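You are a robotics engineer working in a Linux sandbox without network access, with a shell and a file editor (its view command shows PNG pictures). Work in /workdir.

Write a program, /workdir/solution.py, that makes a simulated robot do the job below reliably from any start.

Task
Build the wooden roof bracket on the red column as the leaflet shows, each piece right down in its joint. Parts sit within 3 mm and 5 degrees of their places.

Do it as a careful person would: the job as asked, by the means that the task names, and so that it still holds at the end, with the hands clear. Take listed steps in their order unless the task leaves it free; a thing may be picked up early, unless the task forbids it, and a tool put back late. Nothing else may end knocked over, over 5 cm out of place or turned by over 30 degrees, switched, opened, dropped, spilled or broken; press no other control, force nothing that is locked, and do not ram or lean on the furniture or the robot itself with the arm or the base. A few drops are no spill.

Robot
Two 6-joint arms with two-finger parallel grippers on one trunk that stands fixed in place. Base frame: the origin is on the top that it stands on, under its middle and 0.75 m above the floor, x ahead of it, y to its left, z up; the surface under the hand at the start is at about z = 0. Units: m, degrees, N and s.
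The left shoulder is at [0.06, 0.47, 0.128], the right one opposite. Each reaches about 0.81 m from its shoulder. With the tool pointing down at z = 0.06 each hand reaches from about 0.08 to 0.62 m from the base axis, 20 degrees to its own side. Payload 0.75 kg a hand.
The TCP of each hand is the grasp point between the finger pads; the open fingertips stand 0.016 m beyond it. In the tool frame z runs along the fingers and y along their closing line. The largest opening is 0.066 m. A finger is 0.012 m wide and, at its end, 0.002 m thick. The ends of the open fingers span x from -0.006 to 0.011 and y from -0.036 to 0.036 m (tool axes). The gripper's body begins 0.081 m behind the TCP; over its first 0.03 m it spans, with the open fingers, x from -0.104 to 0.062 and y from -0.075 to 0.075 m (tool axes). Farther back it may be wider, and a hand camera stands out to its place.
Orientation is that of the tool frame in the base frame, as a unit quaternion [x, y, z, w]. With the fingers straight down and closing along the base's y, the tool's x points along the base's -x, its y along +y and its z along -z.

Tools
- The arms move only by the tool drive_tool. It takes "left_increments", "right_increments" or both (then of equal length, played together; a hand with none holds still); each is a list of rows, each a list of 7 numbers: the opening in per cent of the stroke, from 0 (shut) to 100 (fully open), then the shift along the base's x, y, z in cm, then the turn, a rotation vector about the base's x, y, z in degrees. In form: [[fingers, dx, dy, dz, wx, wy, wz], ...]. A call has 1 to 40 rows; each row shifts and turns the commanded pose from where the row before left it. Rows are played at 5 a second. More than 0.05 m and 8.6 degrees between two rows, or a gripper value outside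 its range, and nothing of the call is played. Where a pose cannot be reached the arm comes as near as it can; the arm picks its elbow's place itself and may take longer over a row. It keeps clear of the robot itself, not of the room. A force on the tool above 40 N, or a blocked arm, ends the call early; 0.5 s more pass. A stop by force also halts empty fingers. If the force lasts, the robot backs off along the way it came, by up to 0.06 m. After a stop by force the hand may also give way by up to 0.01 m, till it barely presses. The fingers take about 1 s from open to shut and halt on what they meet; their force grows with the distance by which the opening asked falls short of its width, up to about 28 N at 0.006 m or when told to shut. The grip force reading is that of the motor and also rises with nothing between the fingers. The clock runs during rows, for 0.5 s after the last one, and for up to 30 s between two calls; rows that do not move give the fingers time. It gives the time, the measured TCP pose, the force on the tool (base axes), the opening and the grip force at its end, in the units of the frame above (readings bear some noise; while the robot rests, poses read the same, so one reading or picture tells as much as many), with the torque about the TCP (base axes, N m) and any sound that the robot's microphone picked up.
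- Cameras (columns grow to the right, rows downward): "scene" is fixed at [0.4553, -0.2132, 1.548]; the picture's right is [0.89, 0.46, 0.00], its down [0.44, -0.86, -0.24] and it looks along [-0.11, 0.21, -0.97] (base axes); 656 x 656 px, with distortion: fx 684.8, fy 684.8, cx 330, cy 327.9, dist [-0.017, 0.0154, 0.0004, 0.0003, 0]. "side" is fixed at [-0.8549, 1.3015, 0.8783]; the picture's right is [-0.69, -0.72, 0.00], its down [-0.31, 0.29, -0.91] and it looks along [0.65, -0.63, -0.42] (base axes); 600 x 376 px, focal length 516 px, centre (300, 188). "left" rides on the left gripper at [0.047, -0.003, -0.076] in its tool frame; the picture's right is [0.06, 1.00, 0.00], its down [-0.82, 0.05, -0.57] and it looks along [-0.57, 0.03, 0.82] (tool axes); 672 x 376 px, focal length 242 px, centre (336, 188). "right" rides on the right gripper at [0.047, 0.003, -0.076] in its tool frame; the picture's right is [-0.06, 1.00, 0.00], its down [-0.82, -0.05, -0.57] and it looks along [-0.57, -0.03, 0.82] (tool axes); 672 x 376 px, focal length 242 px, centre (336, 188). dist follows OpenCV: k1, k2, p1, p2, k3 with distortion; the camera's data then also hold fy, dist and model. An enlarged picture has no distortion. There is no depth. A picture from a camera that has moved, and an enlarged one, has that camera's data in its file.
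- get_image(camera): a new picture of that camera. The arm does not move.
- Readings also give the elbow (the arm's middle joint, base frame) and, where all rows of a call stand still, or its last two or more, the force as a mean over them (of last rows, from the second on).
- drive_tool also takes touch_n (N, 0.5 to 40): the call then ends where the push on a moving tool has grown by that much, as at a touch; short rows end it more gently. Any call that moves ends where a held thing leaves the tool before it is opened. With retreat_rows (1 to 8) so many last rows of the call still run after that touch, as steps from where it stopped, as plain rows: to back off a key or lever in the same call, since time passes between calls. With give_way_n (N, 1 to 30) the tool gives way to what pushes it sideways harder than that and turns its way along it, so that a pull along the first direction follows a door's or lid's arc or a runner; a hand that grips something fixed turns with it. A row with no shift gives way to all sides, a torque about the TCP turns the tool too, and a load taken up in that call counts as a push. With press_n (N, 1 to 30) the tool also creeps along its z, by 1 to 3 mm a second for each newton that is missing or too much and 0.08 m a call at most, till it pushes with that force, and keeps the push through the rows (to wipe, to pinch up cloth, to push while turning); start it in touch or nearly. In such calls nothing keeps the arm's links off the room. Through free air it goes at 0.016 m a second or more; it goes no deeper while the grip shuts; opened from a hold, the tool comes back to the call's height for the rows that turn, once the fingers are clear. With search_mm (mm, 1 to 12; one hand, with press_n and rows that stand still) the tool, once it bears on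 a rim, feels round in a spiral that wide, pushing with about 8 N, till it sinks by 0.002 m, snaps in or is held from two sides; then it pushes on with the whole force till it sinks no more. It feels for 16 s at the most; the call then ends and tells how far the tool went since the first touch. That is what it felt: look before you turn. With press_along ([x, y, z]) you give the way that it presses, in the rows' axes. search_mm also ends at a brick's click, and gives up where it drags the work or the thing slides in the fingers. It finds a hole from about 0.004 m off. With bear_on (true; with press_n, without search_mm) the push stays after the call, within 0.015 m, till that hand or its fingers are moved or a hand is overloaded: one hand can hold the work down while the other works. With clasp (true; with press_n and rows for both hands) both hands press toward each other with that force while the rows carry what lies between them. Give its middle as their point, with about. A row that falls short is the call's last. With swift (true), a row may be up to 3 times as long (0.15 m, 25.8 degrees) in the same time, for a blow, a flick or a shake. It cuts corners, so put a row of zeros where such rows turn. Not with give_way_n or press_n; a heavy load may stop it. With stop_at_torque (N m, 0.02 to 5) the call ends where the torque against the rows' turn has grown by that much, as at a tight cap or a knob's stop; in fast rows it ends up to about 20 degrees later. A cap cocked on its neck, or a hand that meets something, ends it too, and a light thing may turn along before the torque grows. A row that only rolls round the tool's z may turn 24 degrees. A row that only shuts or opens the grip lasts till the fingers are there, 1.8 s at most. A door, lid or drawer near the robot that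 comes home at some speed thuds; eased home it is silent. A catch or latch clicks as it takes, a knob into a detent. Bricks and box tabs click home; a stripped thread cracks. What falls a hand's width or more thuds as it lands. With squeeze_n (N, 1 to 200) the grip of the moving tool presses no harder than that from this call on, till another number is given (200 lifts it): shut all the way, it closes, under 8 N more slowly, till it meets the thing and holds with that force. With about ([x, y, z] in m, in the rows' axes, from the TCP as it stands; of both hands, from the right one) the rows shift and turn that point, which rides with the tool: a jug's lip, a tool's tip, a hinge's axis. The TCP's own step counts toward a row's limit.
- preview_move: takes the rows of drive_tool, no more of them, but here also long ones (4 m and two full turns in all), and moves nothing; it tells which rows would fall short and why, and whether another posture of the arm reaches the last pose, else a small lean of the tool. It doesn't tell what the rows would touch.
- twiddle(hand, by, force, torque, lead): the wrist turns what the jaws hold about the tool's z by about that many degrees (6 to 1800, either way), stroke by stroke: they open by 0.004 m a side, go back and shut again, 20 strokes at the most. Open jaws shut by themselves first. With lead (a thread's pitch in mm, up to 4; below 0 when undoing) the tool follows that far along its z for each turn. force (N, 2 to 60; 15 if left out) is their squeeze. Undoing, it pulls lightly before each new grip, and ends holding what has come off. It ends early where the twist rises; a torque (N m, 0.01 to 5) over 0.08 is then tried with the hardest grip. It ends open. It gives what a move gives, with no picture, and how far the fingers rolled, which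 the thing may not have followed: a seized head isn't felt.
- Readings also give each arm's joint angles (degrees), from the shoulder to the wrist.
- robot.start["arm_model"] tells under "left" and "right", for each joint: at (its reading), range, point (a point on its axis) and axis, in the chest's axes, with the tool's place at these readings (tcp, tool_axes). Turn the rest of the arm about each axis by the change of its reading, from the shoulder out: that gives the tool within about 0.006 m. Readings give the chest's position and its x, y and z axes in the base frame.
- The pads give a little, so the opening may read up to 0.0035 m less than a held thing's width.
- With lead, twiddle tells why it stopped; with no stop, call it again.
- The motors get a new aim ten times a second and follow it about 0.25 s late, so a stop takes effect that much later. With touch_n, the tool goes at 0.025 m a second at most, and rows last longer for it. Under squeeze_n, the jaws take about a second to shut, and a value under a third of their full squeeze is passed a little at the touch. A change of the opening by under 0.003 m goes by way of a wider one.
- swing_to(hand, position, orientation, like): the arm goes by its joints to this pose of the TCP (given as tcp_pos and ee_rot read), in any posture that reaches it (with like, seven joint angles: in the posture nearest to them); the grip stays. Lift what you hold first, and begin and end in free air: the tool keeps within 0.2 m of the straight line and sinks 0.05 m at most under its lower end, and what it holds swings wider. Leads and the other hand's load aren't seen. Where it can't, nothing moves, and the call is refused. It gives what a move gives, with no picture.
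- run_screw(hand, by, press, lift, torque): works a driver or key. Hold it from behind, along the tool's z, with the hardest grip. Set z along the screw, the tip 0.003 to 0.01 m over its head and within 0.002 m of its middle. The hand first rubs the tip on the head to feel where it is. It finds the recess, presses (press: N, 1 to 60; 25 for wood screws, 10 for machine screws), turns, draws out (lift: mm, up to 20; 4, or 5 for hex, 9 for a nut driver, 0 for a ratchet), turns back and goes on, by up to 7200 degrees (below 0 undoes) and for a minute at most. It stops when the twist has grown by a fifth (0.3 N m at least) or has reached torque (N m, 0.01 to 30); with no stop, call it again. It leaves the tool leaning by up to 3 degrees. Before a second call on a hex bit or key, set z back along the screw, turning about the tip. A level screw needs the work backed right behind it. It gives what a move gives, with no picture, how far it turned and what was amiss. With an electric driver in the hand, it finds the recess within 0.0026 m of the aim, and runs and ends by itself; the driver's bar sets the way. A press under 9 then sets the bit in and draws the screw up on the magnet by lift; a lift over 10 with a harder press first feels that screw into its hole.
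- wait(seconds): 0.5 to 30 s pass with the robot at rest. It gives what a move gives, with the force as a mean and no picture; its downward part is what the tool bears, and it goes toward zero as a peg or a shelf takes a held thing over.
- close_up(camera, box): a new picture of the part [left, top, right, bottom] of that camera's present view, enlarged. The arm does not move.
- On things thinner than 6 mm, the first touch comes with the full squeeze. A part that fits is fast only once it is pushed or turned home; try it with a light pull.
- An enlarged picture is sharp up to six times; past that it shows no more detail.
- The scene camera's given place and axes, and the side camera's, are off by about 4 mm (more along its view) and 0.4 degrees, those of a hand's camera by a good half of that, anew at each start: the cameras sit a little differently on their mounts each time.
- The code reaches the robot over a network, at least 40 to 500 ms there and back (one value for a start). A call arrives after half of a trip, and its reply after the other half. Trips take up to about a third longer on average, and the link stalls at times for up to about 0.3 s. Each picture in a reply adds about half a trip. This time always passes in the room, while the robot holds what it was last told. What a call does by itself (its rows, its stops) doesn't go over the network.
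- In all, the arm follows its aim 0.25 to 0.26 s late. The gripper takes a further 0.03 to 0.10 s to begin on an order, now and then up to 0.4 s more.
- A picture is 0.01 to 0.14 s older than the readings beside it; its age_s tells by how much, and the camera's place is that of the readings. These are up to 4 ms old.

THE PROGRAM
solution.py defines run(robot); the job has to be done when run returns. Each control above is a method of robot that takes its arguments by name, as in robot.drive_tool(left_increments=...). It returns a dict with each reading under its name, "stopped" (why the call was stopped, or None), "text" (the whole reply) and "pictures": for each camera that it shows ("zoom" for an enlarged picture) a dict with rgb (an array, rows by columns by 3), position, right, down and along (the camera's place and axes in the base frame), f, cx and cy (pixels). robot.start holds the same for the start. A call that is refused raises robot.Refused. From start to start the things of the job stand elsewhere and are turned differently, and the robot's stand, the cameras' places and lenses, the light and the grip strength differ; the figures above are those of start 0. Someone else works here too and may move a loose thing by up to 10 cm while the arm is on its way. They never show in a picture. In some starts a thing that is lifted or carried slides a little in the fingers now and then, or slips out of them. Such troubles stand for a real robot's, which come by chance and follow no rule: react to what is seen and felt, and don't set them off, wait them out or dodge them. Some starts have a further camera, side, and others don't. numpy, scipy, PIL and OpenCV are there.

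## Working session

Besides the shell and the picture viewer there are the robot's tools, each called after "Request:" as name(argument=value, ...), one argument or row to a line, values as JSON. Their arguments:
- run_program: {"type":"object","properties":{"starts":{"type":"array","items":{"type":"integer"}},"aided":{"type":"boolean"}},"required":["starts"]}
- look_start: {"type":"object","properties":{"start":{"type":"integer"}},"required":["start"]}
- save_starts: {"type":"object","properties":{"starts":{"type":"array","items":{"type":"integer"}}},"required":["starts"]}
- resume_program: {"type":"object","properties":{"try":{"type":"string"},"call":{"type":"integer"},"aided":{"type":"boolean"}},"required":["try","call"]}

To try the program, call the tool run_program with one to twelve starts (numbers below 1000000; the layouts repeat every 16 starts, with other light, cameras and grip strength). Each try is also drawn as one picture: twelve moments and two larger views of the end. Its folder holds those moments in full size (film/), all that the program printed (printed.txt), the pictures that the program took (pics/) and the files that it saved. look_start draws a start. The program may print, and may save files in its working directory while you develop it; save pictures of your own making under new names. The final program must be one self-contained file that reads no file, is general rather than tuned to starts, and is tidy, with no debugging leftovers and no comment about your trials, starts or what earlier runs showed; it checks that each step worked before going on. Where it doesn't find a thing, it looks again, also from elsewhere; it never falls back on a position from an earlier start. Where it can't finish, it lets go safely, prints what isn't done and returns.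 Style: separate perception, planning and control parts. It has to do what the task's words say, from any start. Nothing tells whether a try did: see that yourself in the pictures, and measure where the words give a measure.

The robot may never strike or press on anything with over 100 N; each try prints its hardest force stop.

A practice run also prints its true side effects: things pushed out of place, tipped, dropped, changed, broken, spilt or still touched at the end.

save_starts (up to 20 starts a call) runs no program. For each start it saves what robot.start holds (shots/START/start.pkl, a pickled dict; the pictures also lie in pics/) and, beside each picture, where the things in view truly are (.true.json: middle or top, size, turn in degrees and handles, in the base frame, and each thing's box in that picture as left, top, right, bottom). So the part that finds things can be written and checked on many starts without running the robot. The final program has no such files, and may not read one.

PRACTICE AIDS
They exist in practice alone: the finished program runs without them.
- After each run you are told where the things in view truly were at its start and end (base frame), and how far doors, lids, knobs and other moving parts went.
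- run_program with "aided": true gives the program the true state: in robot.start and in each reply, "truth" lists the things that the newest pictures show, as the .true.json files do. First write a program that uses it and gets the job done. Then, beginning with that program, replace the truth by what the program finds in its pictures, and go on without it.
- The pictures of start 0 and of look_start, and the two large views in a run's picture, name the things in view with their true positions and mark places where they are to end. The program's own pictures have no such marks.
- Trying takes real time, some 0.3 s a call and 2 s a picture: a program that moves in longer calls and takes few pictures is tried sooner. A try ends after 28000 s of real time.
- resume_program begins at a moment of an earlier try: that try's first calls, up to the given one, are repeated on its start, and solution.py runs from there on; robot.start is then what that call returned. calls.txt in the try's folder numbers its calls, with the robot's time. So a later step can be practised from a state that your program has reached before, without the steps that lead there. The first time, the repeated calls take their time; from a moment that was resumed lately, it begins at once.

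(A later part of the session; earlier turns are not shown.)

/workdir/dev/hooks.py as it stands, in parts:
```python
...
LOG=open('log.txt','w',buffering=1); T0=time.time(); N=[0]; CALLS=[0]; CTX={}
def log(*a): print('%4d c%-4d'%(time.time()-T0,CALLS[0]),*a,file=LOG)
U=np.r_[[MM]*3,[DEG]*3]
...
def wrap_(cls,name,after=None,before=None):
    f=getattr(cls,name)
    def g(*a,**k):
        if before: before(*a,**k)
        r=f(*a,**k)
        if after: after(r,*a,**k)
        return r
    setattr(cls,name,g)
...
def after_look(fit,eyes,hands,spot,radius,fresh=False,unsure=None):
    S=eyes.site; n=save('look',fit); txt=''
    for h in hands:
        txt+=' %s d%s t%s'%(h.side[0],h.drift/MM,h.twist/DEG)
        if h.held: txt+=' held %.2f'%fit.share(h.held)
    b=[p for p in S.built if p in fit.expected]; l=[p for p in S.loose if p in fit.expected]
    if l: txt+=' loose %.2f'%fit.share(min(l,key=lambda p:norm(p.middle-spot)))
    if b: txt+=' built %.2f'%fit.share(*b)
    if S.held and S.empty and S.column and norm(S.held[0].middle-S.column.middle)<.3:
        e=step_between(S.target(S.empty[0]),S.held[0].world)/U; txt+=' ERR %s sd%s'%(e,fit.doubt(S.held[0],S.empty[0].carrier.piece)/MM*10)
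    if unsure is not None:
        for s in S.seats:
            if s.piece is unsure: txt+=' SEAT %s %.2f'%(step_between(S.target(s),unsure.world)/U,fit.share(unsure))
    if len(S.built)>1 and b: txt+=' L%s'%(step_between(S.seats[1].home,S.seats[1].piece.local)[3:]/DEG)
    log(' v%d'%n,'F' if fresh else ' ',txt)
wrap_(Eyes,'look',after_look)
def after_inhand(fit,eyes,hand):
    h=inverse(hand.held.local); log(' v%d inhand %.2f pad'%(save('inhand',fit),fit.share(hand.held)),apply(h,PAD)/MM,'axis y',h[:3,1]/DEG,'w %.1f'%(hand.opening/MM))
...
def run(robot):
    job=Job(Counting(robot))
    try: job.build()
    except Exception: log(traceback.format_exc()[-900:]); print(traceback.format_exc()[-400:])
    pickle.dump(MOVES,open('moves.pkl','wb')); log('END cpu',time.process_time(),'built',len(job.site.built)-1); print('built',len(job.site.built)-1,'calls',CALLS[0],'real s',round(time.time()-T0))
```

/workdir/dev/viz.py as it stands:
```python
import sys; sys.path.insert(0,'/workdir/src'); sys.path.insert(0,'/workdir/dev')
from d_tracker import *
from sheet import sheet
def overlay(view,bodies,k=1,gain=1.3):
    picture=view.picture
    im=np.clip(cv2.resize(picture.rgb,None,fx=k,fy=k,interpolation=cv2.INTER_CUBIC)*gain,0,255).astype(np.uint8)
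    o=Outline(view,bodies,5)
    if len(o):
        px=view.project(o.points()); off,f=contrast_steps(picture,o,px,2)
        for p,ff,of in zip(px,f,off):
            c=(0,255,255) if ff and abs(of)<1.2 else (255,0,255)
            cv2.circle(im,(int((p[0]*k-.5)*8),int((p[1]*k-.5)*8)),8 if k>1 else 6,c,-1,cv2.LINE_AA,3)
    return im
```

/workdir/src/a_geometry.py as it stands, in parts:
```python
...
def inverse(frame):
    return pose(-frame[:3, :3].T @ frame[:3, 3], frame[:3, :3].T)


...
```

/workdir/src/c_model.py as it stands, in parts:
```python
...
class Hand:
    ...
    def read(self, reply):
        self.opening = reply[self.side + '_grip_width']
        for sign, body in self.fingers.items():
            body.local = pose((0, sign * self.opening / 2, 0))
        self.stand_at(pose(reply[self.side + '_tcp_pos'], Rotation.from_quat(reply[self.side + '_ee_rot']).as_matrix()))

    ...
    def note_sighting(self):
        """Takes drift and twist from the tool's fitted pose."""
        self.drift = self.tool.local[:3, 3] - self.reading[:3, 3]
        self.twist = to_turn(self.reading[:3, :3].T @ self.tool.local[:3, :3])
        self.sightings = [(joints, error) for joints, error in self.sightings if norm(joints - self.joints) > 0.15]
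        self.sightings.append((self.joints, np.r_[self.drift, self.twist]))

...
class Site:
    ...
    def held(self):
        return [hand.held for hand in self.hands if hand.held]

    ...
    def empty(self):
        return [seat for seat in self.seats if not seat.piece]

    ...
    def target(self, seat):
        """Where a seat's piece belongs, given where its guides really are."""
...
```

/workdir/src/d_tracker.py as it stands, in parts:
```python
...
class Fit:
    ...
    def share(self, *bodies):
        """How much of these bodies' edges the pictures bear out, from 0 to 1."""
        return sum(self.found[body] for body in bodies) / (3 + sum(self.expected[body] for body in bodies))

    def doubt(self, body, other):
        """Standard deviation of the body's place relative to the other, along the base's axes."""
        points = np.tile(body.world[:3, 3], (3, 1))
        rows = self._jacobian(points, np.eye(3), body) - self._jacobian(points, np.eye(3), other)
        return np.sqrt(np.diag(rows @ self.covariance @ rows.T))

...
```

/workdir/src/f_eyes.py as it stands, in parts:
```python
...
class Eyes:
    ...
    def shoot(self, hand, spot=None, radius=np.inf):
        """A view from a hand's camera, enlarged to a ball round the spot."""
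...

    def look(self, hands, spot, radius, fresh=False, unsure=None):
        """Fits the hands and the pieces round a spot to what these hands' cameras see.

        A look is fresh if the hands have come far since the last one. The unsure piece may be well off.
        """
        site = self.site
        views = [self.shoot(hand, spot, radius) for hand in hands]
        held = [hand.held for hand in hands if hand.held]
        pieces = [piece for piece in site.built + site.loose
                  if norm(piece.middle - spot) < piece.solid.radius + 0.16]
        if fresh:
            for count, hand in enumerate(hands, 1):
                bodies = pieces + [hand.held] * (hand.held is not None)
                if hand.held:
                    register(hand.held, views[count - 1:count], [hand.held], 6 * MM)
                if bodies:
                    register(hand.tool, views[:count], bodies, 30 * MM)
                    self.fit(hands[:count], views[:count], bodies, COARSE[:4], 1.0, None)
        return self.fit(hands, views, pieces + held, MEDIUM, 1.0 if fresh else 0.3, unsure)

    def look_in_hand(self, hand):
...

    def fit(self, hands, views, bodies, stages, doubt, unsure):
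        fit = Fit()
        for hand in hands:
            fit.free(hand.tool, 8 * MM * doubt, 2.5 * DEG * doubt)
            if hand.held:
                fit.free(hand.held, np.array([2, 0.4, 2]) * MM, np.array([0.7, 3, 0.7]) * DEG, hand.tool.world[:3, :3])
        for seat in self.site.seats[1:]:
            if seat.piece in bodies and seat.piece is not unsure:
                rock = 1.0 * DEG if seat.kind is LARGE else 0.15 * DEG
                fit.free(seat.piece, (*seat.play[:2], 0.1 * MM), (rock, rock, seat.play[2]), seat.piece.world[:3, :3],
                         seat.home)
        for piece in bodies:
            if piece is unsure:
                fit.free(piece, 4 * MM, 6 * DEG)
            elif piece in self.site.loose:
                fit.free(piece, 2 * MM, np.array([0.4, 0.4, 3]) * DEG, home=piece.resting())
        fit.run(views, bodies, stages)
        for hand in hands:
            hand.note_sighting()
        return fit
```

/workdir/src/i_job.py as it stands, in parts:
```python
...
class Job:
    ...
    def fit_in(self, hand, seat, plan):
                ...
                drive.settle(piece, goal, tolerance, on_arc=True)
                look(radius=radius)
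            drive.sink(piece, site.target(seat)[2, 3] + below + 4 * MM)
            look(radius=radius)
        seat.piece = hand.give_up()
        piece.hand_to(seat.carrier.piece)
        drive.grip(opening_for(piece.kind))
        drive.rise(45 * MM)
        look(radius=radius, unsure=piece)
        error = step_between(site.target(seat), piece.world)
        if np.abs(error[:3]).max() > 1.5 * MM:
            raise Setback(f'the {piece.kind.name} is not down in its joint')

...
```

View /tmp/a.png

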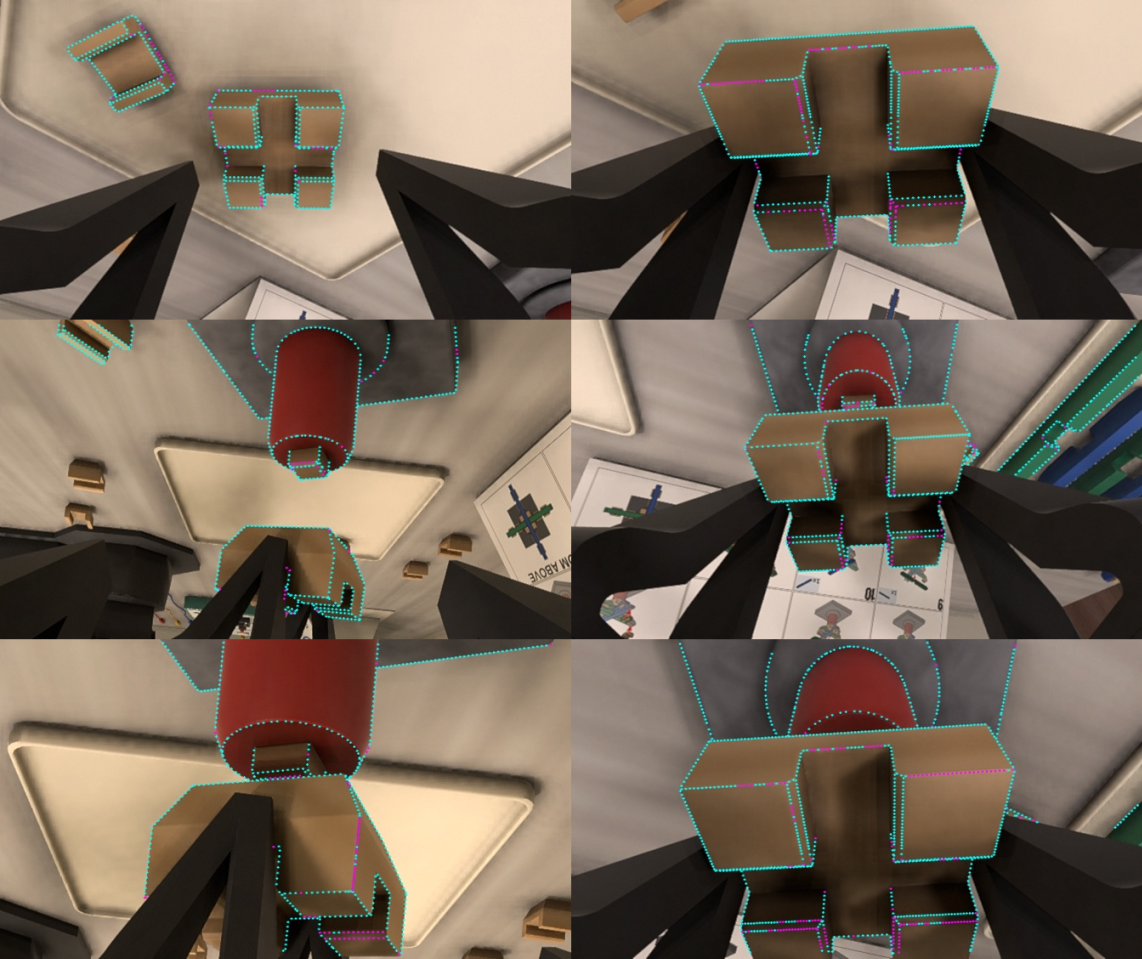

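```bash
cd /workdir/src; python3 - <<'E'
t=open('f_eyes.py').read()
t=t.replace('''        return self.fit(hands, views, pieces + held, MEDIUM, 1.0 if fresh else 0.3, unsure)
''','''        return self.fit(hands, views, pieces + held, MEDIUM, 1.0 if fresh else 0.3)

    def inspect(self, hands, seat, radius):
        """Finds a piece that has just been let go: it may have sunk into its seat, or hang above it."""
        site, piece = self.site, seat.piece
        views = [self.shoot(hand, piece.middle, radius) for hand in hands]
        bodies = site.built + [hand.tool for hand in hands]
        before, outcomes = [body.local for body in bodies], []
        for guess in (inverse(piece.carrier.world) @ site.target(seat), piece.local):
            for body, local in zip(bodies, before):
                body.local = local
            piece.local = guess
            fit = self.fit(hands, views, site.built, MEDIUM, 0.3, piece)
            outcomes.append((fit.share(piece) + fit.share(*site.built), fit, [body.local for body in bodies]))
        _, fit, best = max(outcomes, key=lambda outcome: outcome[0])
        for body, local in zip(bodies, best):
            body.local = local
        for hand in hands:
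            hand.note_sighting()
        return fit
''').replace("radius, fresh=False, unsure=None):","radius, fresh=False):").replace(" The unsure piece may be well off.","").replace("COARSE[:4], 1.0, None)","COARSE[:4], 1.0)").replace("stages, doubt, unsure):","stages, doubt, unsure=None):")
open('f_eyes.py','w').write(t)
t=open('i_job.py').read()
t=t.replace("        look(radius=radius, unsure=piece)\n","        self.eyes.inspect(hands, seat, radius + 15 * MM)\n")
open('i_job.py','w').write(t)
t=open('../dev/hooks.py').read()
t=t.replace("wrap_(Eyes,'look',after_look)","wrap_(Eyes,'look',after_look)\nwrap_(Eyes,'inspect',lambda fit,e,hands,seat,r:after_look(fit,e,hands,seat.piece.middle,r,False,seat.piece))")
t=t.replace("        txt+=' %s d%s t%s'%(h.side[0],h.drift/MM,h.twist/DEG)\n","        if fresh: txt+=' %s d%s t%s'%(h.side[0],np.round(h.drift/MM).astype(int),np.round(h.twist/DEG).astype(int))\n")
t=t.replace("    if l: txt+=","    if l and not S.held and unsure is None: txt+=").replace("txt+=' ERR %s sd%s'%(e,fit.doubt(S.held[0],S.empty[0].carrier.piece)/MM*10)","txt+=' ERR %s'%e")
t=t.replace("print(traceback.format_exc()[-400:])","print(traceback.format_exc()[-150:])")
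t=t.replace("def log(*a): print('%4d c%-4d'%(time.time()-T0,CALLS[0]),*a,file=LOG)","def log(*a): print(' '.join(' '.join(map(str,('c%d'%CALLS[0],)+a)).replace('[ ','[').split(' ')).replace('  ',' ').replace('  ',' '),file=LOG)")
open('../dev/hooks.py','w').write(t)
E
```

```text
(no output)
```

Request:
run_program(
  starts=[1],
  aided=true,
)

```text
start 1: the program ran to its end; ended at 778 s after 726 calls; force stops 0; side effects: rb green2 is still touched; picture: runs/020_start1/film.png
truly, at the start (base frame, m): model column middle [0.293, 0.042, 0.047], turned -156.0 degrees; large block middle [0.338, -0.24, 0.021], turned 130.0 degrees; short green arm middle [0.278, 0.408, 0.018], turned 1.0 degrees; short blue arm middle [0.281, 0.27, 0.018], turned 1.0 degrees; small block middle [0.352, -0.316, 0.014], turned 149.0 degrees; small block middle [0.248, -0.42, 0.01], turned 19.0 degrees; small block middle [0.335, 0.156, 0.01], turned 176.0 degrees; small block middle [0.488, -0.275, 0.01], turned 173.0 degrees; long green arm middle [0.28, 0.316, 0.018], turned 1.0 degrees; long blue arm middle [0.356, 0.571, 0.014], turned 171.0 degrees; small block middle [0.168, 0.017, 0.01], turned -50.0 degrees; small block middle [0.476, -0.389, 0.01], turned 179.0 degrees; small block middle [0.045, -0.305, 0.01], turned -102.0 degrees; small block middle [0.094, -0.189, 0.01], turned 172.0 degrees; green beam middle [0.282, 0.224, 0.015], turned 1.0 degrees; blue beam middle [0.287, 0.361, 0.015], turned 1.0 degrees
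truly, at the end (base frame, m): model column middle [0.293, 0.042, 0.047], turned -156.0 degrees; large block middle [0.293, 0.042, 0.102], turned 112.0 degrees; short green arm middle [0.293, 0.042, 0.12], turned -67.0 degrees; short blue arm middle [0.292, 0.042, 0.12], turned 23.0 degrees; small block middle [0.257, 0.124, 0.172], turned -67.0 degrees; small block middle [0.246, 0.022, 0.138], turned 23.0 degrees; small block middle [0.273, 0.089, 0.138], turned -67.0 degrees; small block middle [0.374, 0.077, 0.172], turned -157.0 degrees; long green arm middle [0.293, 0.042, 0.154], turned -67.0 degrees; long blue arm middle [0.293, 0.042, 0.154], turned -157.0 degrees; small block middle [0.313, -0.004, 0.138], turned -67.0 degrees; small block middle [0.211, 0.006, 0.172], turned -158.0 degrees; small block middle [0.328, -0.039, 0.172], turned -67.0 degrees; small block middle [0.339, 0.062, 0.138], turned 23.0 degrees; green beam middle [0.28, 0.226, 0.061], turned 2.0 degrees; blue beam middle [0.287, 0.361, 0.015], turned 1.0 degrees
Setback: the left hand finds no way
 File "/workdir/src/i_job.py", line 64, in travel
    raise Setback(f'the {hand.side} hand finds no way')
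h_drive.Setback: the left hand finds no way

built 13 calls 726 real s 978
```

```bash
cd /workdir; sed -n '6,/Traceback/p' runs/020_start1/log.txt | grep -v travel | cut -c1-200
```

```text
c10 PICK right large block [327.7 -236. 18.4] cost 3.5 tool z [ 9.9 0. -56.4]
c12 v2 F r d[-7 0 -3] t[1 2 -3] loose 0.93
c14 v3 loose 0.85
c16 settle 2 True [-0.5 -0.1 -0.1 0.1 0.1 0. ]
c20 v4 inhand 0.81 pad [-0. 0.1 14.5] axis y [-0.1 57.3 -0.1] w 54.9
c20 FIT right 1 large block [281.5 46.3 85. ] cost 1.1
c24 v5 F l d[-9 6 0] t[1 -1 -2] r d[-6 0 0] t[2 0 -3] held 0.91 built 0.93 ERR [-2.1 -4. 45. -4.4 -1. 0.1]
c27 v6 held 0.77 built 0.94 ERR [-1.1 -3.2 18.7 -1. -0.8 -0.5]
c34 settle 7 True [0.4 -0.2 0.3 0. 0.2 0. ]
c36 v7 held 0.81 built 0.96 ERR [0.1 0. 12.3 -0.3 -0.6 0.2]
c43 sink 7 True -0.6
c45 v8 held 0.83 built 0.74 ERR [-0.6 0.3 0.6 0.1 0.1 0.1]
c49 v9 built 0.89 SEAT [-0.5 0.3 0.4 -0. -0.4 0.1] 0.88 L[-0. -0.4 0.1]
c49 PICK left short green arm [268.8 413.6 15.6] cost 3.6 tool z [ 9.9 0. -56.4]
c51 v10 F l d[-11 8 -3] t[0 1 -2] loose 0.91
c53 v11 loose 0.93
c54 settle 1 True [-0.6 0.3 0. -0. 0. 0. ]
c57 settle 2 True [0.7 0.4 0.5 -0.1 0.1 -0.1]
c60 v12 inhand 0.90 pad [-40.2 -0.1 13.2] axis y [0.9 57.3 -0.3] w 15.2
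c60 FIT left 2 short green arm [281.4 45.6 106.4] cost 1.1
c65 v13 F r d[-5 3 2] t[1 -1 -4] l d[-10 8 -2] t[1 1 -2] held 0.92 built 0.92 ERR [-1.8 1.9 47.2 0.6 4.6 -0.4] L[-0.3 -0.1 0.1]
c68 v14 held 0.90 built 0.89 ERR [0.7 -0.9 22.6 0.4 0.9 -0. ] L[-0.2 0.1 0.3]
c70 settle 2 True [-0.1 -0.3 0.7 -0.6 0.3 -0.1]
c72 v15 held 0.84 built 0.92 ERR [-0.5 0.5 15.1 0.9 0.3 0. ] L[-0.1 0. 0.4]
c75 settle 3 True [-0.5 -0.7 -0. -0.8 0.5 -0.2]
c77 v16 held 0.91 built 0.92 ERR [-0.5 0.8 16.2 1.1 0.3 -0. ] L[-0.3 0.1 0.4]
c87 settle 10 True [0.5 -0.4 0.8 -0.8 0.1 0. ]
c89 v17 held 0.88 built 0.87 ERR [-0.6 0.5 15.5 1. 0.4 -0.1] L[-0.2 0.2 0.5]
c91 settle 2 True [-0.6 -0.1 0.6 -0.7 0.4 0.5]
c93 v18 held 0.85 built 0.89 ERR [-0.4 0.2 15.4 0.9 0.3 -0.1] L[-0.1 0.1 0.5]
c99 sink 6 True -0.2
c101 v19 held 0.81 built 0.87 ERR [-0.5 0.6 1.1 1.3 -1.4 0. ] L[0.1 0.2 0.4]
c105 v20 built 0.88 SEAT [-0.4 0.2 0.1 0.3 -0. -0.1] 0.83 L[0. 0.1 0.3]
c105 PICK left short blue arm [270.7 275.1 16. ] cost 3.8 tool z [ 9.9 0. -56.4]
c107 v21 F l d[-8 10 -2] t[0 1 -3] loose 0.90 built 0.47 L[0. 0.1 0.3]
c109 v22 loose 0.95 built 0.48 L[0. 0.1 0.3]
c110 settle 1 True [0.2 -0.6 0.1 0.1 0.1 -0. ]
c114 v23 inhand 0.95 pad [-43.9 -0.1 11.4] axis y [0.4 57.3 0.7] w 15.1
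c114 FIT left 3 short blue arm [281.4 45.9 106. ] cost 1.1
c116 v24 F l d[-9 10 -2] t[-1 1 -2] held 0.91 built 0.94 ERR [1.1 -1.4 56.6 2.6 0.5 -0.9] L[-0. 0.4 -0.4]
c118 v25 held 0.90 built 0.97 ERR [-2.3 1.5 30.5 0.5 -0.4 -0. ] L[0.4 -0. -0. ]
c122 settle 4 True [-0.2 -0.9 0.9 0.4 1. -0.6]
c123 v26 held 0.91 built 0.97 ERR [-0.4 0.6 24. 0. -0.5 0.2] L[0.5 -0.1 0. ]
c130 settle 7 True [-0.5 -0.1 0.8 0.4 1. 0. ]
c131 v27 held 0.90 built 0.97 ERR [0.2 0.1 24.8 -0. -0.8 0. ] L[0.3 -0. 0.1]
c135 sink 4 True 0.5
c136 v28 held 0.89 built 0.94 ERR [-0.2 1.6 16.9 -0.3 -0.7 -0.2] L[0.3 -0.4 0.2]
c148 settle 12 False [1.2 1.3 1.2 0.8 0.4 -0.3]
c149 v29 held 0.94 built 0.95 ERR [-0.3 -0.2 14.5 -2. -0.1 0.5] L[0.2 0.2 -0. ]
c161 settle 12 True [0.4 -0.7 -0.1 0.5 0.3 -0.2]
c162 v30 held 0.89 built 0.95 ERR [0.1 -0. 15.4 1. 0.6 -0.4] L[0.4 -0.2 0.3]
c169 sink 7 True 0.1
c170 v31 held 0.93 built 0.92 ERR [0.1 -0.4 1.5 -1.2 -0.6 -0.7] L[0.1 -0.4 0.6]
c173 v32 built 0.94 SEAT [0.3 -0.7 0.2 -0.8 -0.6 0.3] 0.90 L[-0.2 0.2 -0.1]
c173 PICK left small block [156.5 20.3 10.3] cost 2.5 tool z [ 9.9 0. -56.4]
c176 v33 F l d[-7 8 -1] t[1 1 -3] loose 0.96 built 0.94 L[0. -0. -0.]
c178 v34 loose 0.97 built 0.89 L[0. -0. -0.]
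c182 v35 inhand 0.94 pad [0.3 0.1 11.2] axis y [-0.2 -57.3 0.1] w 27.4
c182 FIT left 4 small block [302.2 -0.3 128. ] cost 1.0
c186 v36 F r d[-1 1 3] t[-1 -2 -4] l d[-8 8 -2] t[1 1 -3] held 0.88 built 0.87 ERR [-1.1 1.4 48.4 1. 4.6 -0.8] L[-0.1 0. 0.8]
c189 v37 held 0.87 built 0.84 ERR [1.4 0.7 17.2 0.1 1.3 -0.4] L[-0.1 -0.1 0.8]
c196 settle 7 True [-0. 0.8 -0.1 0.1 -0.2 0. ]
c198 v38 held 0.86 built 0.84 ERR [-0.4 -0.1 9.7 0. 0.9 -0.2] L[-0.1 -0.3 0.7]
c203 sink 5 True 0.5
c205 v39 held 0.86 built 0.80 ERR [-0.7 0.2 1.8 0.1 0.3 0.3] L[-0.1 -0.4 0.3]
c209 v40 built 0.88 SEAT [0.1 0.3 0. 0. 0.3 0.4] 0.89 L[-0.2 -0.2 0.1]
c209 PICK left small block [324.4 162. 10. ] cost 2.9 tool z [28.6 0. -49.6]
c211 v41 F l d[-8 7 2] t[0 -1 -1] loose 0.97 built 0.67 L[0. 0. 0.]
c213 v42 loose 0.97 built 0.40 L[0. 0. 0.]
c215 settle 2 True [0.1 0.4 -0.4 -0.1 0.1 0. ]
c220 settle 4 False [-0.4 0.2 -1.3 0. 0.1 0.2]
c223 v43 inhand 0.94 pad [-1.3 0.1 11.7] axis y [ 0.3 -57.3 -0.7] w 27.1
c223 FIT left 5 small block [260.8 92.9 128. ] cost 0.8
c227 v44 F r d[-4 2 2] t[0 -1 -4] l d[-10 8 -3] t[0 1 -3] held 0.91 built 0.89 ERR [4.6 1.6 46.1 0.7 5.1 1.5] L[0.1 0. -0.2]
c230 v45 held 0.88 built 0.85 ERR [1. -0.9 15.2 -0.1 1. 0.2] L[-0.3 0.3 -0.1]
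c233 settle 3 True [0.6 0.6 0.1 -0.3 0. -0.2]
c235 v46 held 0.91 built 0.83 ERR [-1.2 0.1 9.6 0.2 0.7 0.3] L[-0.3 0.3 -0.3]
c240 settle 5 True [-0.1 -0.6 -0. -0.5 0.1 -0.1]
c242 v47 held 0.88 built 0.84 ERR [-0.7 0.8 10.2 0.5 0.6 0.1] L[-0.3 0.2 -0.3]
c254 settle 12 False [-3. -1. 0.4 -0.1 0.6 -0.1]
c256 v48 held 0.88 built 0.85 ERR [0.7 1. 9.3 0.3 -0.2 0. ] L[-0.2 0.2 -0.4]
c268 settle 12 True [-0.2 -0.5 -0.1 0. 0.5 -0.3]
c270 v49 held 0.88 built 0.84 ERR [-0.3 0.2 10.3 0.1 -0. 0.4] L[-0.3 0.2 -0.3]
c277 sink 7 True 0.2
c279 v50 held 0.92 built 0.53 ERR [-2. -0.6 2.5 1.1 -2.4 0.4] L[-0.9 0.5 -0. ]
c283 v51 built 0.89 SEAT [-0. 0.1 0.1 -0.1 -0.1 0.5] 0.91 L[-0.2 0.2 0.1]
c283 PICK right small block [ 82.5 -184.5 12. ] cost 3.8 tool z [19.6 0. -53.8]
c285 v52 F r d[-4 -3 2] t[-2 1 -3] loose 0.95
c287 v53 loose 0.97
c288 settle 1 True [-0.2 -0.3 -0.1 -0.1 -0. 0.1]
c290 settle 1 True [0.5 -0.1 -0.3 -0.1 -0. 0.2]
c293 v54 inhand 0.89 pad [-2.3 -0.1 13.6] axis y [ 0.5 -57.3 -0.3] w 27.5
c293 FIT right 6 small block [328.2 66.8 128.2] cost 1.6
c298 v55 F l d[-12 8 3] t[0 -1 -2] r d[-7 0 1] t[2 -1 -3] held 0.90 built 0.92 ERR [ 0.9 -12.5 32.9 1.6 5.2 -1.2] L[-0.4 0.3 0.2]
c301 v56 held 0.88 built 0.92 ERR [-1.3 1.4 6.7 -0.4 -0.2 0. ] L[-0.4 0.5 0.2]
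c313 settle 12 False [-2.1 0.1 1.7 0.5 0.6 -0.2]
c315 v57 held 0.87 built 0.92 ERR [0.9 -0.5 6.6 -0.7 -0.5 1.4] L[-0.4 0.4 -1.3]
c326 settle 11 True [1. -0.1 0.2 0.7 0.5 -0.1]
c328 v58 held 0.89 built 0.93 ERR [-1.2 -0.4 9.8 -1.2 -0.4 0.7] L[-0.4 0.3 -1.3]
c338 settle 10 True [-0.6 0.4 0.6 0.8 1. 0. ]
c340 v59 held 0.89 built 0.93 ERR [-0.1 -0.9 9.4 -1.1 -1. 0.2] L[-0.4 0.1 -1.3]
c349 settle 9 True [0.2 0.1 0.4 0.8 1. -0.2]
c351 v60 held 0.89 built 0.93 ERR [0.1 0.1 9.2 -1.5 -0.9 0.2] L[-0.3 0.3 -1.3]
c354 sink 3 True 0.5
c356 v61 held 0.89 built 0.70 ERR [-0.2 0.5 2.3 -0.3 0.5 -0.2] L[1.2 -0.3 -1.5]
c360 v62 built 0.94 SEAT [0.1 0.1 0. -0.3 0.1 -0.1] 0.90 L[-0.4 0.4 -1.3]
c360 PICK right small block [235.7 -414.7 11.8] cost 3.3 tool z [ 9.9 0. -56.4]
c362 v63 F r d[-12 1 -2] t[1 2 -3] loose 0.91
c364 v64 loose 0.79
c366 settle 2 True [-0.5 0. -0. -0. -0.1 -0. ]
c368 settle 1 True [-0.4 -0.3 0.2 0.2 0. 0.2]
c371 v65 inhand 0.78 pad [-1.1 0.1 13.3] axis y [-0.1 57.3 0.8] w 27.2
c371 FIT right 7 small block [233.6 27.3 127.8] cost 1.0
c375 v66 F l d[-12 8 1] t[0 -1 -2] r d[-5 -1 0] t[2 0 -4] held 0.88 built 0.93 ERR [-5.2 -0.2 29.2 -1.4 4.8 -0.1] L[-0. 0.5 -2. ]
c378 v67 held 0.83 built 0.89 ERR [-1.4 1.8 22.2 -1. 1.5 -0.4] L[0.1 0.2 -1.4]
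c380 settle 2 True [0.1 0.3 -0.3 -0.1 0.2 0. ]
c382 v68 held 0.85 built 0.87 ERR [0.2 -0.4 10.2 -0. 0.1 0.1] L[-0.1 -0.1 -1.3]
c386 sink 4 True -0.7
c388 v69 held 0.84 built 0.65 ERR [0.6 -0. 0.2 0.2 -1.3 0.5] L[-1. 0.5 -1.8]
c392 v70 built 0.92 SEAT [0.3 0.2 0.3 0.2 0.3 0.3] 0.93 L[0.1 -0.2 -1.3]
c392 PICK left long green arm [270.4 323.5 16.8] cost 3.5 tool z [ 9.9 0. -56.4]
c394 v71 F l d[-9 11 -3] t[0 2 -1] loose 0.84
c396 v72 loose 0.95
c398 settle 1 True [-0.2 0.3 0.3 -0. -0. 0.1]
c401 v73 inhand 0.95 pad [-23.8 -0. 12.6] axis y [-0.1 57.3 -0.2] w 15.1
c401 FIT left 8 long green arm [281.9 46.3 140.1] cost 1.0
c406 v74 F r d[-2 -1 3] t[1 -1 -4] l d[-10 8 -1] t[0 1 -3] held 0.93 built 0.91 ERR [-1.1 -0.6 47.4 2.2 5.4 1. ] L[0. 0.3 -1.2]
c409 v75 held 0.85 built 0.92 ERR [0.7 0.2 21.5 0.2 1.4 -0. ] L[0.1 0.3 -1.1]
c413 settle 4 True [-0.5 -0.4 -0.2 -0.3 0.6 0.1]
c415 v76 held 0.86 built 0.91 ERR [-0.2 0.5 12.4 0.3 0.2 -0. ] L[0.1 0.2 -1. ]
c421 settle 6 True [-0.5 -0.2 -0.7 0.3 0.1 0.7]
c423 v77 held 0.85 built 0.93 ERR [0. 0.1 13.2 -0.3 0.5 -0.3] L[-0.1 0.1 -1. ]
c431 sink 8 True -1.1
c433 v78 held 0.85 built 0.91 ERR [-0.8 -0.3 0.4 -0.4 -0.1 0. ] L[0.1 -0.3 -0.9]
c437 v79 built 0.89 SEAT [-1.1 -0.3 0.1 0.3 -0. -0. ] 0.81 L[-0. 0.1 -1.2]
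c437 PICK left long blue arm [346.4 578.6 13.3] cost 3.9 tool z [ 9.9 0. -56.4]
c439 v80 F l d[-12 9 -2] t[1 -1 0] loose 0.95
c441 v81 loose 0.94
c445 v82 inhand 0.96 pad [23.2 0.1 13.7] axis y [-0.1 -57.3 -0.7] w 15.0
c445 FIT left 9 long blue arm [282.1 46. 140.1] cost 1.2
c449 v83 F r d[-8 1 -6] t[-2 2 -3] l d[-9 7 -2] t[-1 1 -2] held 0.95 built 0.92 ERR [4.3 0.4 52.4 3. 0.8 3.4] L[0.1 -0.3 -1.7]
c452 v84 held 0.92 built 0.93 ERR [0.8 -1. 31.3 2. -0.2 0.4] L[-0.1 -0.1 -1.6]
c456 settle 4 True [-0.2 0.6 -0.1 -0.4 0.3 0.6]
c458 v85 held 0.85 built 0.92 ERR [0.1 -0.3 26. 1.7 -0.3 -0.2] L[-0. -0.1 -1.5]
c465 sink 7 True -1.2
c467 v86 held 0.87 built 0.94 ERR [0.1 -0.7 14.1 -0. -0.7 -0. ] L[0.2 0.1 -1.5]
c471 sink 4 True -0.1
c473 v87 held 0.93 built 0.93 ERR [-0.3 -0.6 1.1 -3.6 -0.3 -0.1] L[0.5 0.5 -1.4]
c477 v88 built 0.92 SEAT [-0.2 -0.6 0.1 -1. 0. -0. ] 0.92 L[-0.1 0. -1.3]
c477 PICK right small block [ 33.8 -301.9 12. ] cost 3.3 tool z [ 0. 0. -57.3]
c479 v89 F r d[4 -3 1] t[0 1 -4] loose 0.81
c481 v90 loose 0.89
c482 settle 1 True [-0.3 -0.6 0.1 -0.3 0. -0. ]
c484 settle 1 True [-0.1 0.2 0.7 0.1 -0. -0.3]
c487 v91 inhand 0.73 pad [-0.9 0.1 13.7] axis y [-0.1 57.3 -0.8] w 27.3
c487 FIT right 10 small block [316.2 -35.5 162.5] cost 1.0
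c492 v92 F l d[-11 9 3] t[0 -1 -2] r d[-4 -2 -1] t[0 2 -3] held 0.89 built 0.95 ERR [-3.3 0. 31.9 -1.3 -1.6 -0.2] L[0. -0.2 -1.3]
c495 v93 held 0.91 built 0.92 ERR [0.4 0.6 11.8 -1.4 -1.1 0.2] L[0.1 -0.1 -1.2]
c497 settle 2 True [-0.6 0.3 0.2 0.5 0.4 0. ]
c499 v94 held 0.87 built 0.91 ERR [1. 0.3 10. -1. -0.9 -0.2] L[0.1 -0.2 -1.3]
c505 settle 6 True [-0.5 0.1 0.3 0.1 0.1 0.2]
c507 v95 held 0.87 built 0.91 ERR [0.7 1. 9.7 -0.8 -0.6 -0.2] L[0.2 -0.3 -1.3]
c515 settle 8 True [0.4 -0.3 -0.8 -0.2 0.6 0.3]
c517 v96 held 0.88 built 0.89 ERR [0.8 0.8 10.4 0.1 -1.2 -0.3] L[-0. -0.3 -1.1]
c524 settle 7 True [-0.3 0.2 0.2 -0.6 1. -0.1]
c526 v97 held 0.87 built 0.90 ERR [1. 1.2 9.6 0.3 -1.6 0. ] L[0.1 -0.4 -1.2]
c538 settle 12 False [-1.2 3.1 -0.1 -0.2 0.8 -0. ]
c540 v98 held 0.87 built 0.91 ERR [1.3 -0.2 10.1 -0.2 -1.4 0. ] L[0.2 -0.4 -1. ]
c552 settle 12 False [1. 0.9 -0.2 -0.2 0.8 -0. ]
c554 v99 held 0.86 built 0.89 ERR [0.2 -0.4 9.8 -0. -1.5 0.6] L[0.1 -0.4 -1.2]
c560 sink 6 True -1.3
c562 v100 held 0.87 built 0.91 ERR [-0.3 -0.1 0.1 0.9 -0.6 -0.6] L[0.2 -0.4 -1. ]
c566 v101 built 0.92 SEAT [-0.4 0. -0.2 -0. -0.3 -0.6] 0.97 L[-0.1 -0.2 -1.1]
c566 PICK right small block [341.9 -311.8 13. ] cost 4.1 tool z [36.8 0. -43.9]
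c568 v102 F r d[-5 4 6] t[0 -1 -3] loose 0.93
c570 v103 loose 0.89
c571 settle 1 True [-0.8 0.4 -0.4 0.1 0.1 0.1]
c575 v104 inhand 0.89 pad [1.9 -0.1 13.6] axis y [ 0.2 -57.3 -1.2] w 27.4
c575 FIT right 11 small block [246.1 127.8 162.3] cost 1.3
c579 v105 F l d[-12 8 3] t[-1 -1 -2] r d[-10 1 -6] t[-1 3 -4] held 0.91 built 0.93 ERR [-8.4 -1.4 21.7 -0.4 1.3 0.3] L[-0.3 0.4 -1.4]
c582 v106 held 0.89 built 0.93 ERR [-1.9 -0.3 17.1 -1.3 -0.6 -0.4] L[-0.2 0.7 -0.9]
c590 settle 8 True [-0.9 -0.1 -0.5 -0.1 -0. -0.1]
c592 v107 held 0.94 built 0.94 ERR [1.1 1.1 10.8 -0.5 -0.1 -0.1] L[0.1 0.5 -0.8]
c597 settle 5 True [0.2 0.4 -0.8 0.4 -0.1 0.5]
c599 v108 held 0.92 built 0.96 ERR [0.2 0.7 11.8 -0.9 -0.4 -0.9] L[0.2 0.5 -0.6]
c604 settle 5 True [0.2 -0.5 0.4 0.1 -0.1 0.5]
c606 v109 held 0.95 built 0.95 ERR [0.3 1.1 9.8 -0.3 -0.4 -0.6] L[0.2 0.5 -0.6]
c618 settle 12 False [-2.6 -0.2 -2.1 -0.3 1.2 -0.3]
c620 v110 held 0.93 built 0.96 ERR [1.9 1.4 13.5 -0.1 -2.2 0.4] L[0.2 0.6 -0.7]
c632 settle 12 False [-0. 1.2 -0.6 -0.1 0.7 -0. ]
c634 v111 held 0.94 built 0.95 ERR [0.1 0.3 11.4 -0.2 -1.2 0.1] L[0.3 0.6 -0.6]
c638 sink 4 True -0.2
c640 v112 held 0.94 built 0.93 ERR [0.1 0.1 1.6 0.9 -0.7 -0.4] L[0.1 0.6 -0.2]
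c644 v113 built 0.95 SEAT [0.1 0.1 0.1 0.5 0. -0.3] 0.97 L[0. 0.5 -0.5]
c644 PICK right small block [474.7 -269.8 11.3] cost 4.4 tool z [36.8 0. -43.9]
c646 v114 F r d[-7 4 4] t[0 -1 -4] loose 0.92
c648 v115 loose 0.93
c650 settle 2 True [0.1 -0.2 -0. -0.1 0.2 0. ]
c652 settle 1 True [-0.5 0.6 -0.6 -0. -0. 0. ]
c655 v116 inhand 0.90 pad [-0.8 -0.1 12.9] axis y [ 0.6 -57.3 0. ] w 27.4
c655 FIT right 12 small block [362.9 81. 161.8] cost 1.3
c659 v117 F l d[-11 9 2] t[0 -1 -2] r d[-6 2 0] t[1 0 -4] held 0.86 built 0.92 ERR [-1.7 2.4 36.1 -1.9 1.7 0.6] L[0.1 0.1 -0.9]
c662 v118 held 0.82 built 0.88 ERR [-0.6 2. 16.6 -1. 0.5 -0.2] L[-0.2 0. -1.1]
c667 settle 5 True [-0.3 -0.6 0.3 0.1 0.6 -0.2]
c669 v119 held 0.83 built 0.92 ERR [0.7 0.1 10. -0.3 0.1 0.3] L[0. -0.2 -0.9]
c674 sink 5 True 0.4
c676 v120 held 0.87 built 0.86 ERR [0.4 -0.5 4.7 0.2 2.2 0.1] L[1.5 -0.1 -0.8]
c680 v121 built 0.93 SEAT [-0.2 0. 0.1 -0.2 -0.2 -0. ] 0.89 L[-0.3 0.1 -0.8]
c680 PICK right small block [464. -385.9 11.1] cost 3.3 tool z [ 9.9 0. -56.4]
c682 v122 F r d[-11 2 0] t[2 2 -4] loose 0.94
c684 v123 loose 0.93
c688 v124 inhand 0.83 pad [-1.1 0.1 12.9] axis y [-0.1 57.3 0.1] w 27.3
c688 FIT right 13 small block [199.4 11.1 161.5] cost 0.9
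c692 v125 F l d[-6 8 -3] t[-2 1 -3] r d[-3 -2 1] t[2 0 -4] held 0.90 built 0.92 ERR [-6.3 8.1 41.8 -2.2 4.6 -0.2] L[0.3 0.1 -1.2]
c695 v126 held 0.80 built 0.92 ERR [0.3 1.9 15.5 -0.8 1.2 -0.2] L[0.3 -0.1 -0.7]
c703 settle 8 True [-0.4 -0.3 0.8 0.3 -0.2 0.3]
c705 v127 held 0.82 built 0.92 ERR [0.8 0.3 8.4 -0.7 0.3 -0.5] L[0.2 -0.2 -0.7]
c709 sink 4 True -1.5
c711 v128 held 0.83 built 0.92 ERR [0. 0.3 0.1 0.5 -0.2 -1.4] L[-0. -0.3 -0.3]
c715 v129 built 0.93 SEAT [-0.1 0.2 0. 0.3 0.3 -1.2] 0.94 L[-0. -0.2 -0.5]
c715 PICK left green beam [266.5 232.4 11.6] cost 2.9 tool z [ 9.9 0. -56.4]
c717 v130 F l d[-10 13 -2] t[0 1 -2] loose 0.87 built 0.88 L[-0. -0.2 -0.5]
c719 v131 loose 0.97 built 0.75 L[-0. -0.2 -0.5]
c720 settle 1 True [-0.8 -0. -0.2 0. 0.1 0.2]
c722 settle 1 True [-0.4 0.3 -0.3 0. 0. 0.4]
c725 v132 inhand 0.98 pad [-28.2 -0.1 12.1] axis y [-1. 57.3 -0.1] w 15.1
c725 FIT left 14 green beam [281.7 46. 174. ] cost 0.8
c726 Traceback (most recent call last):
```

```bash
cd /workdir; ls runs | tail -3; tail -22 runs/020_start1/log.txt | cut -c1-160 | tail -8
```

```text
018_start1
019_start1
020_start1
 ~~~~~~~~~~~^^^^^^^^^^^^^^^^^^^^^^^^
 File "/workdir/dev/hooks.py", line 26, in g
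 r=f(*a,**k)
 File "/workdir/src/i_job.py", line 64, in travel
 raise Setback(f'the {hand.side} hand finds no way')
h_drive.Setback: the left hand finds no way

c726 END cpu 60.327972623 built 13
```

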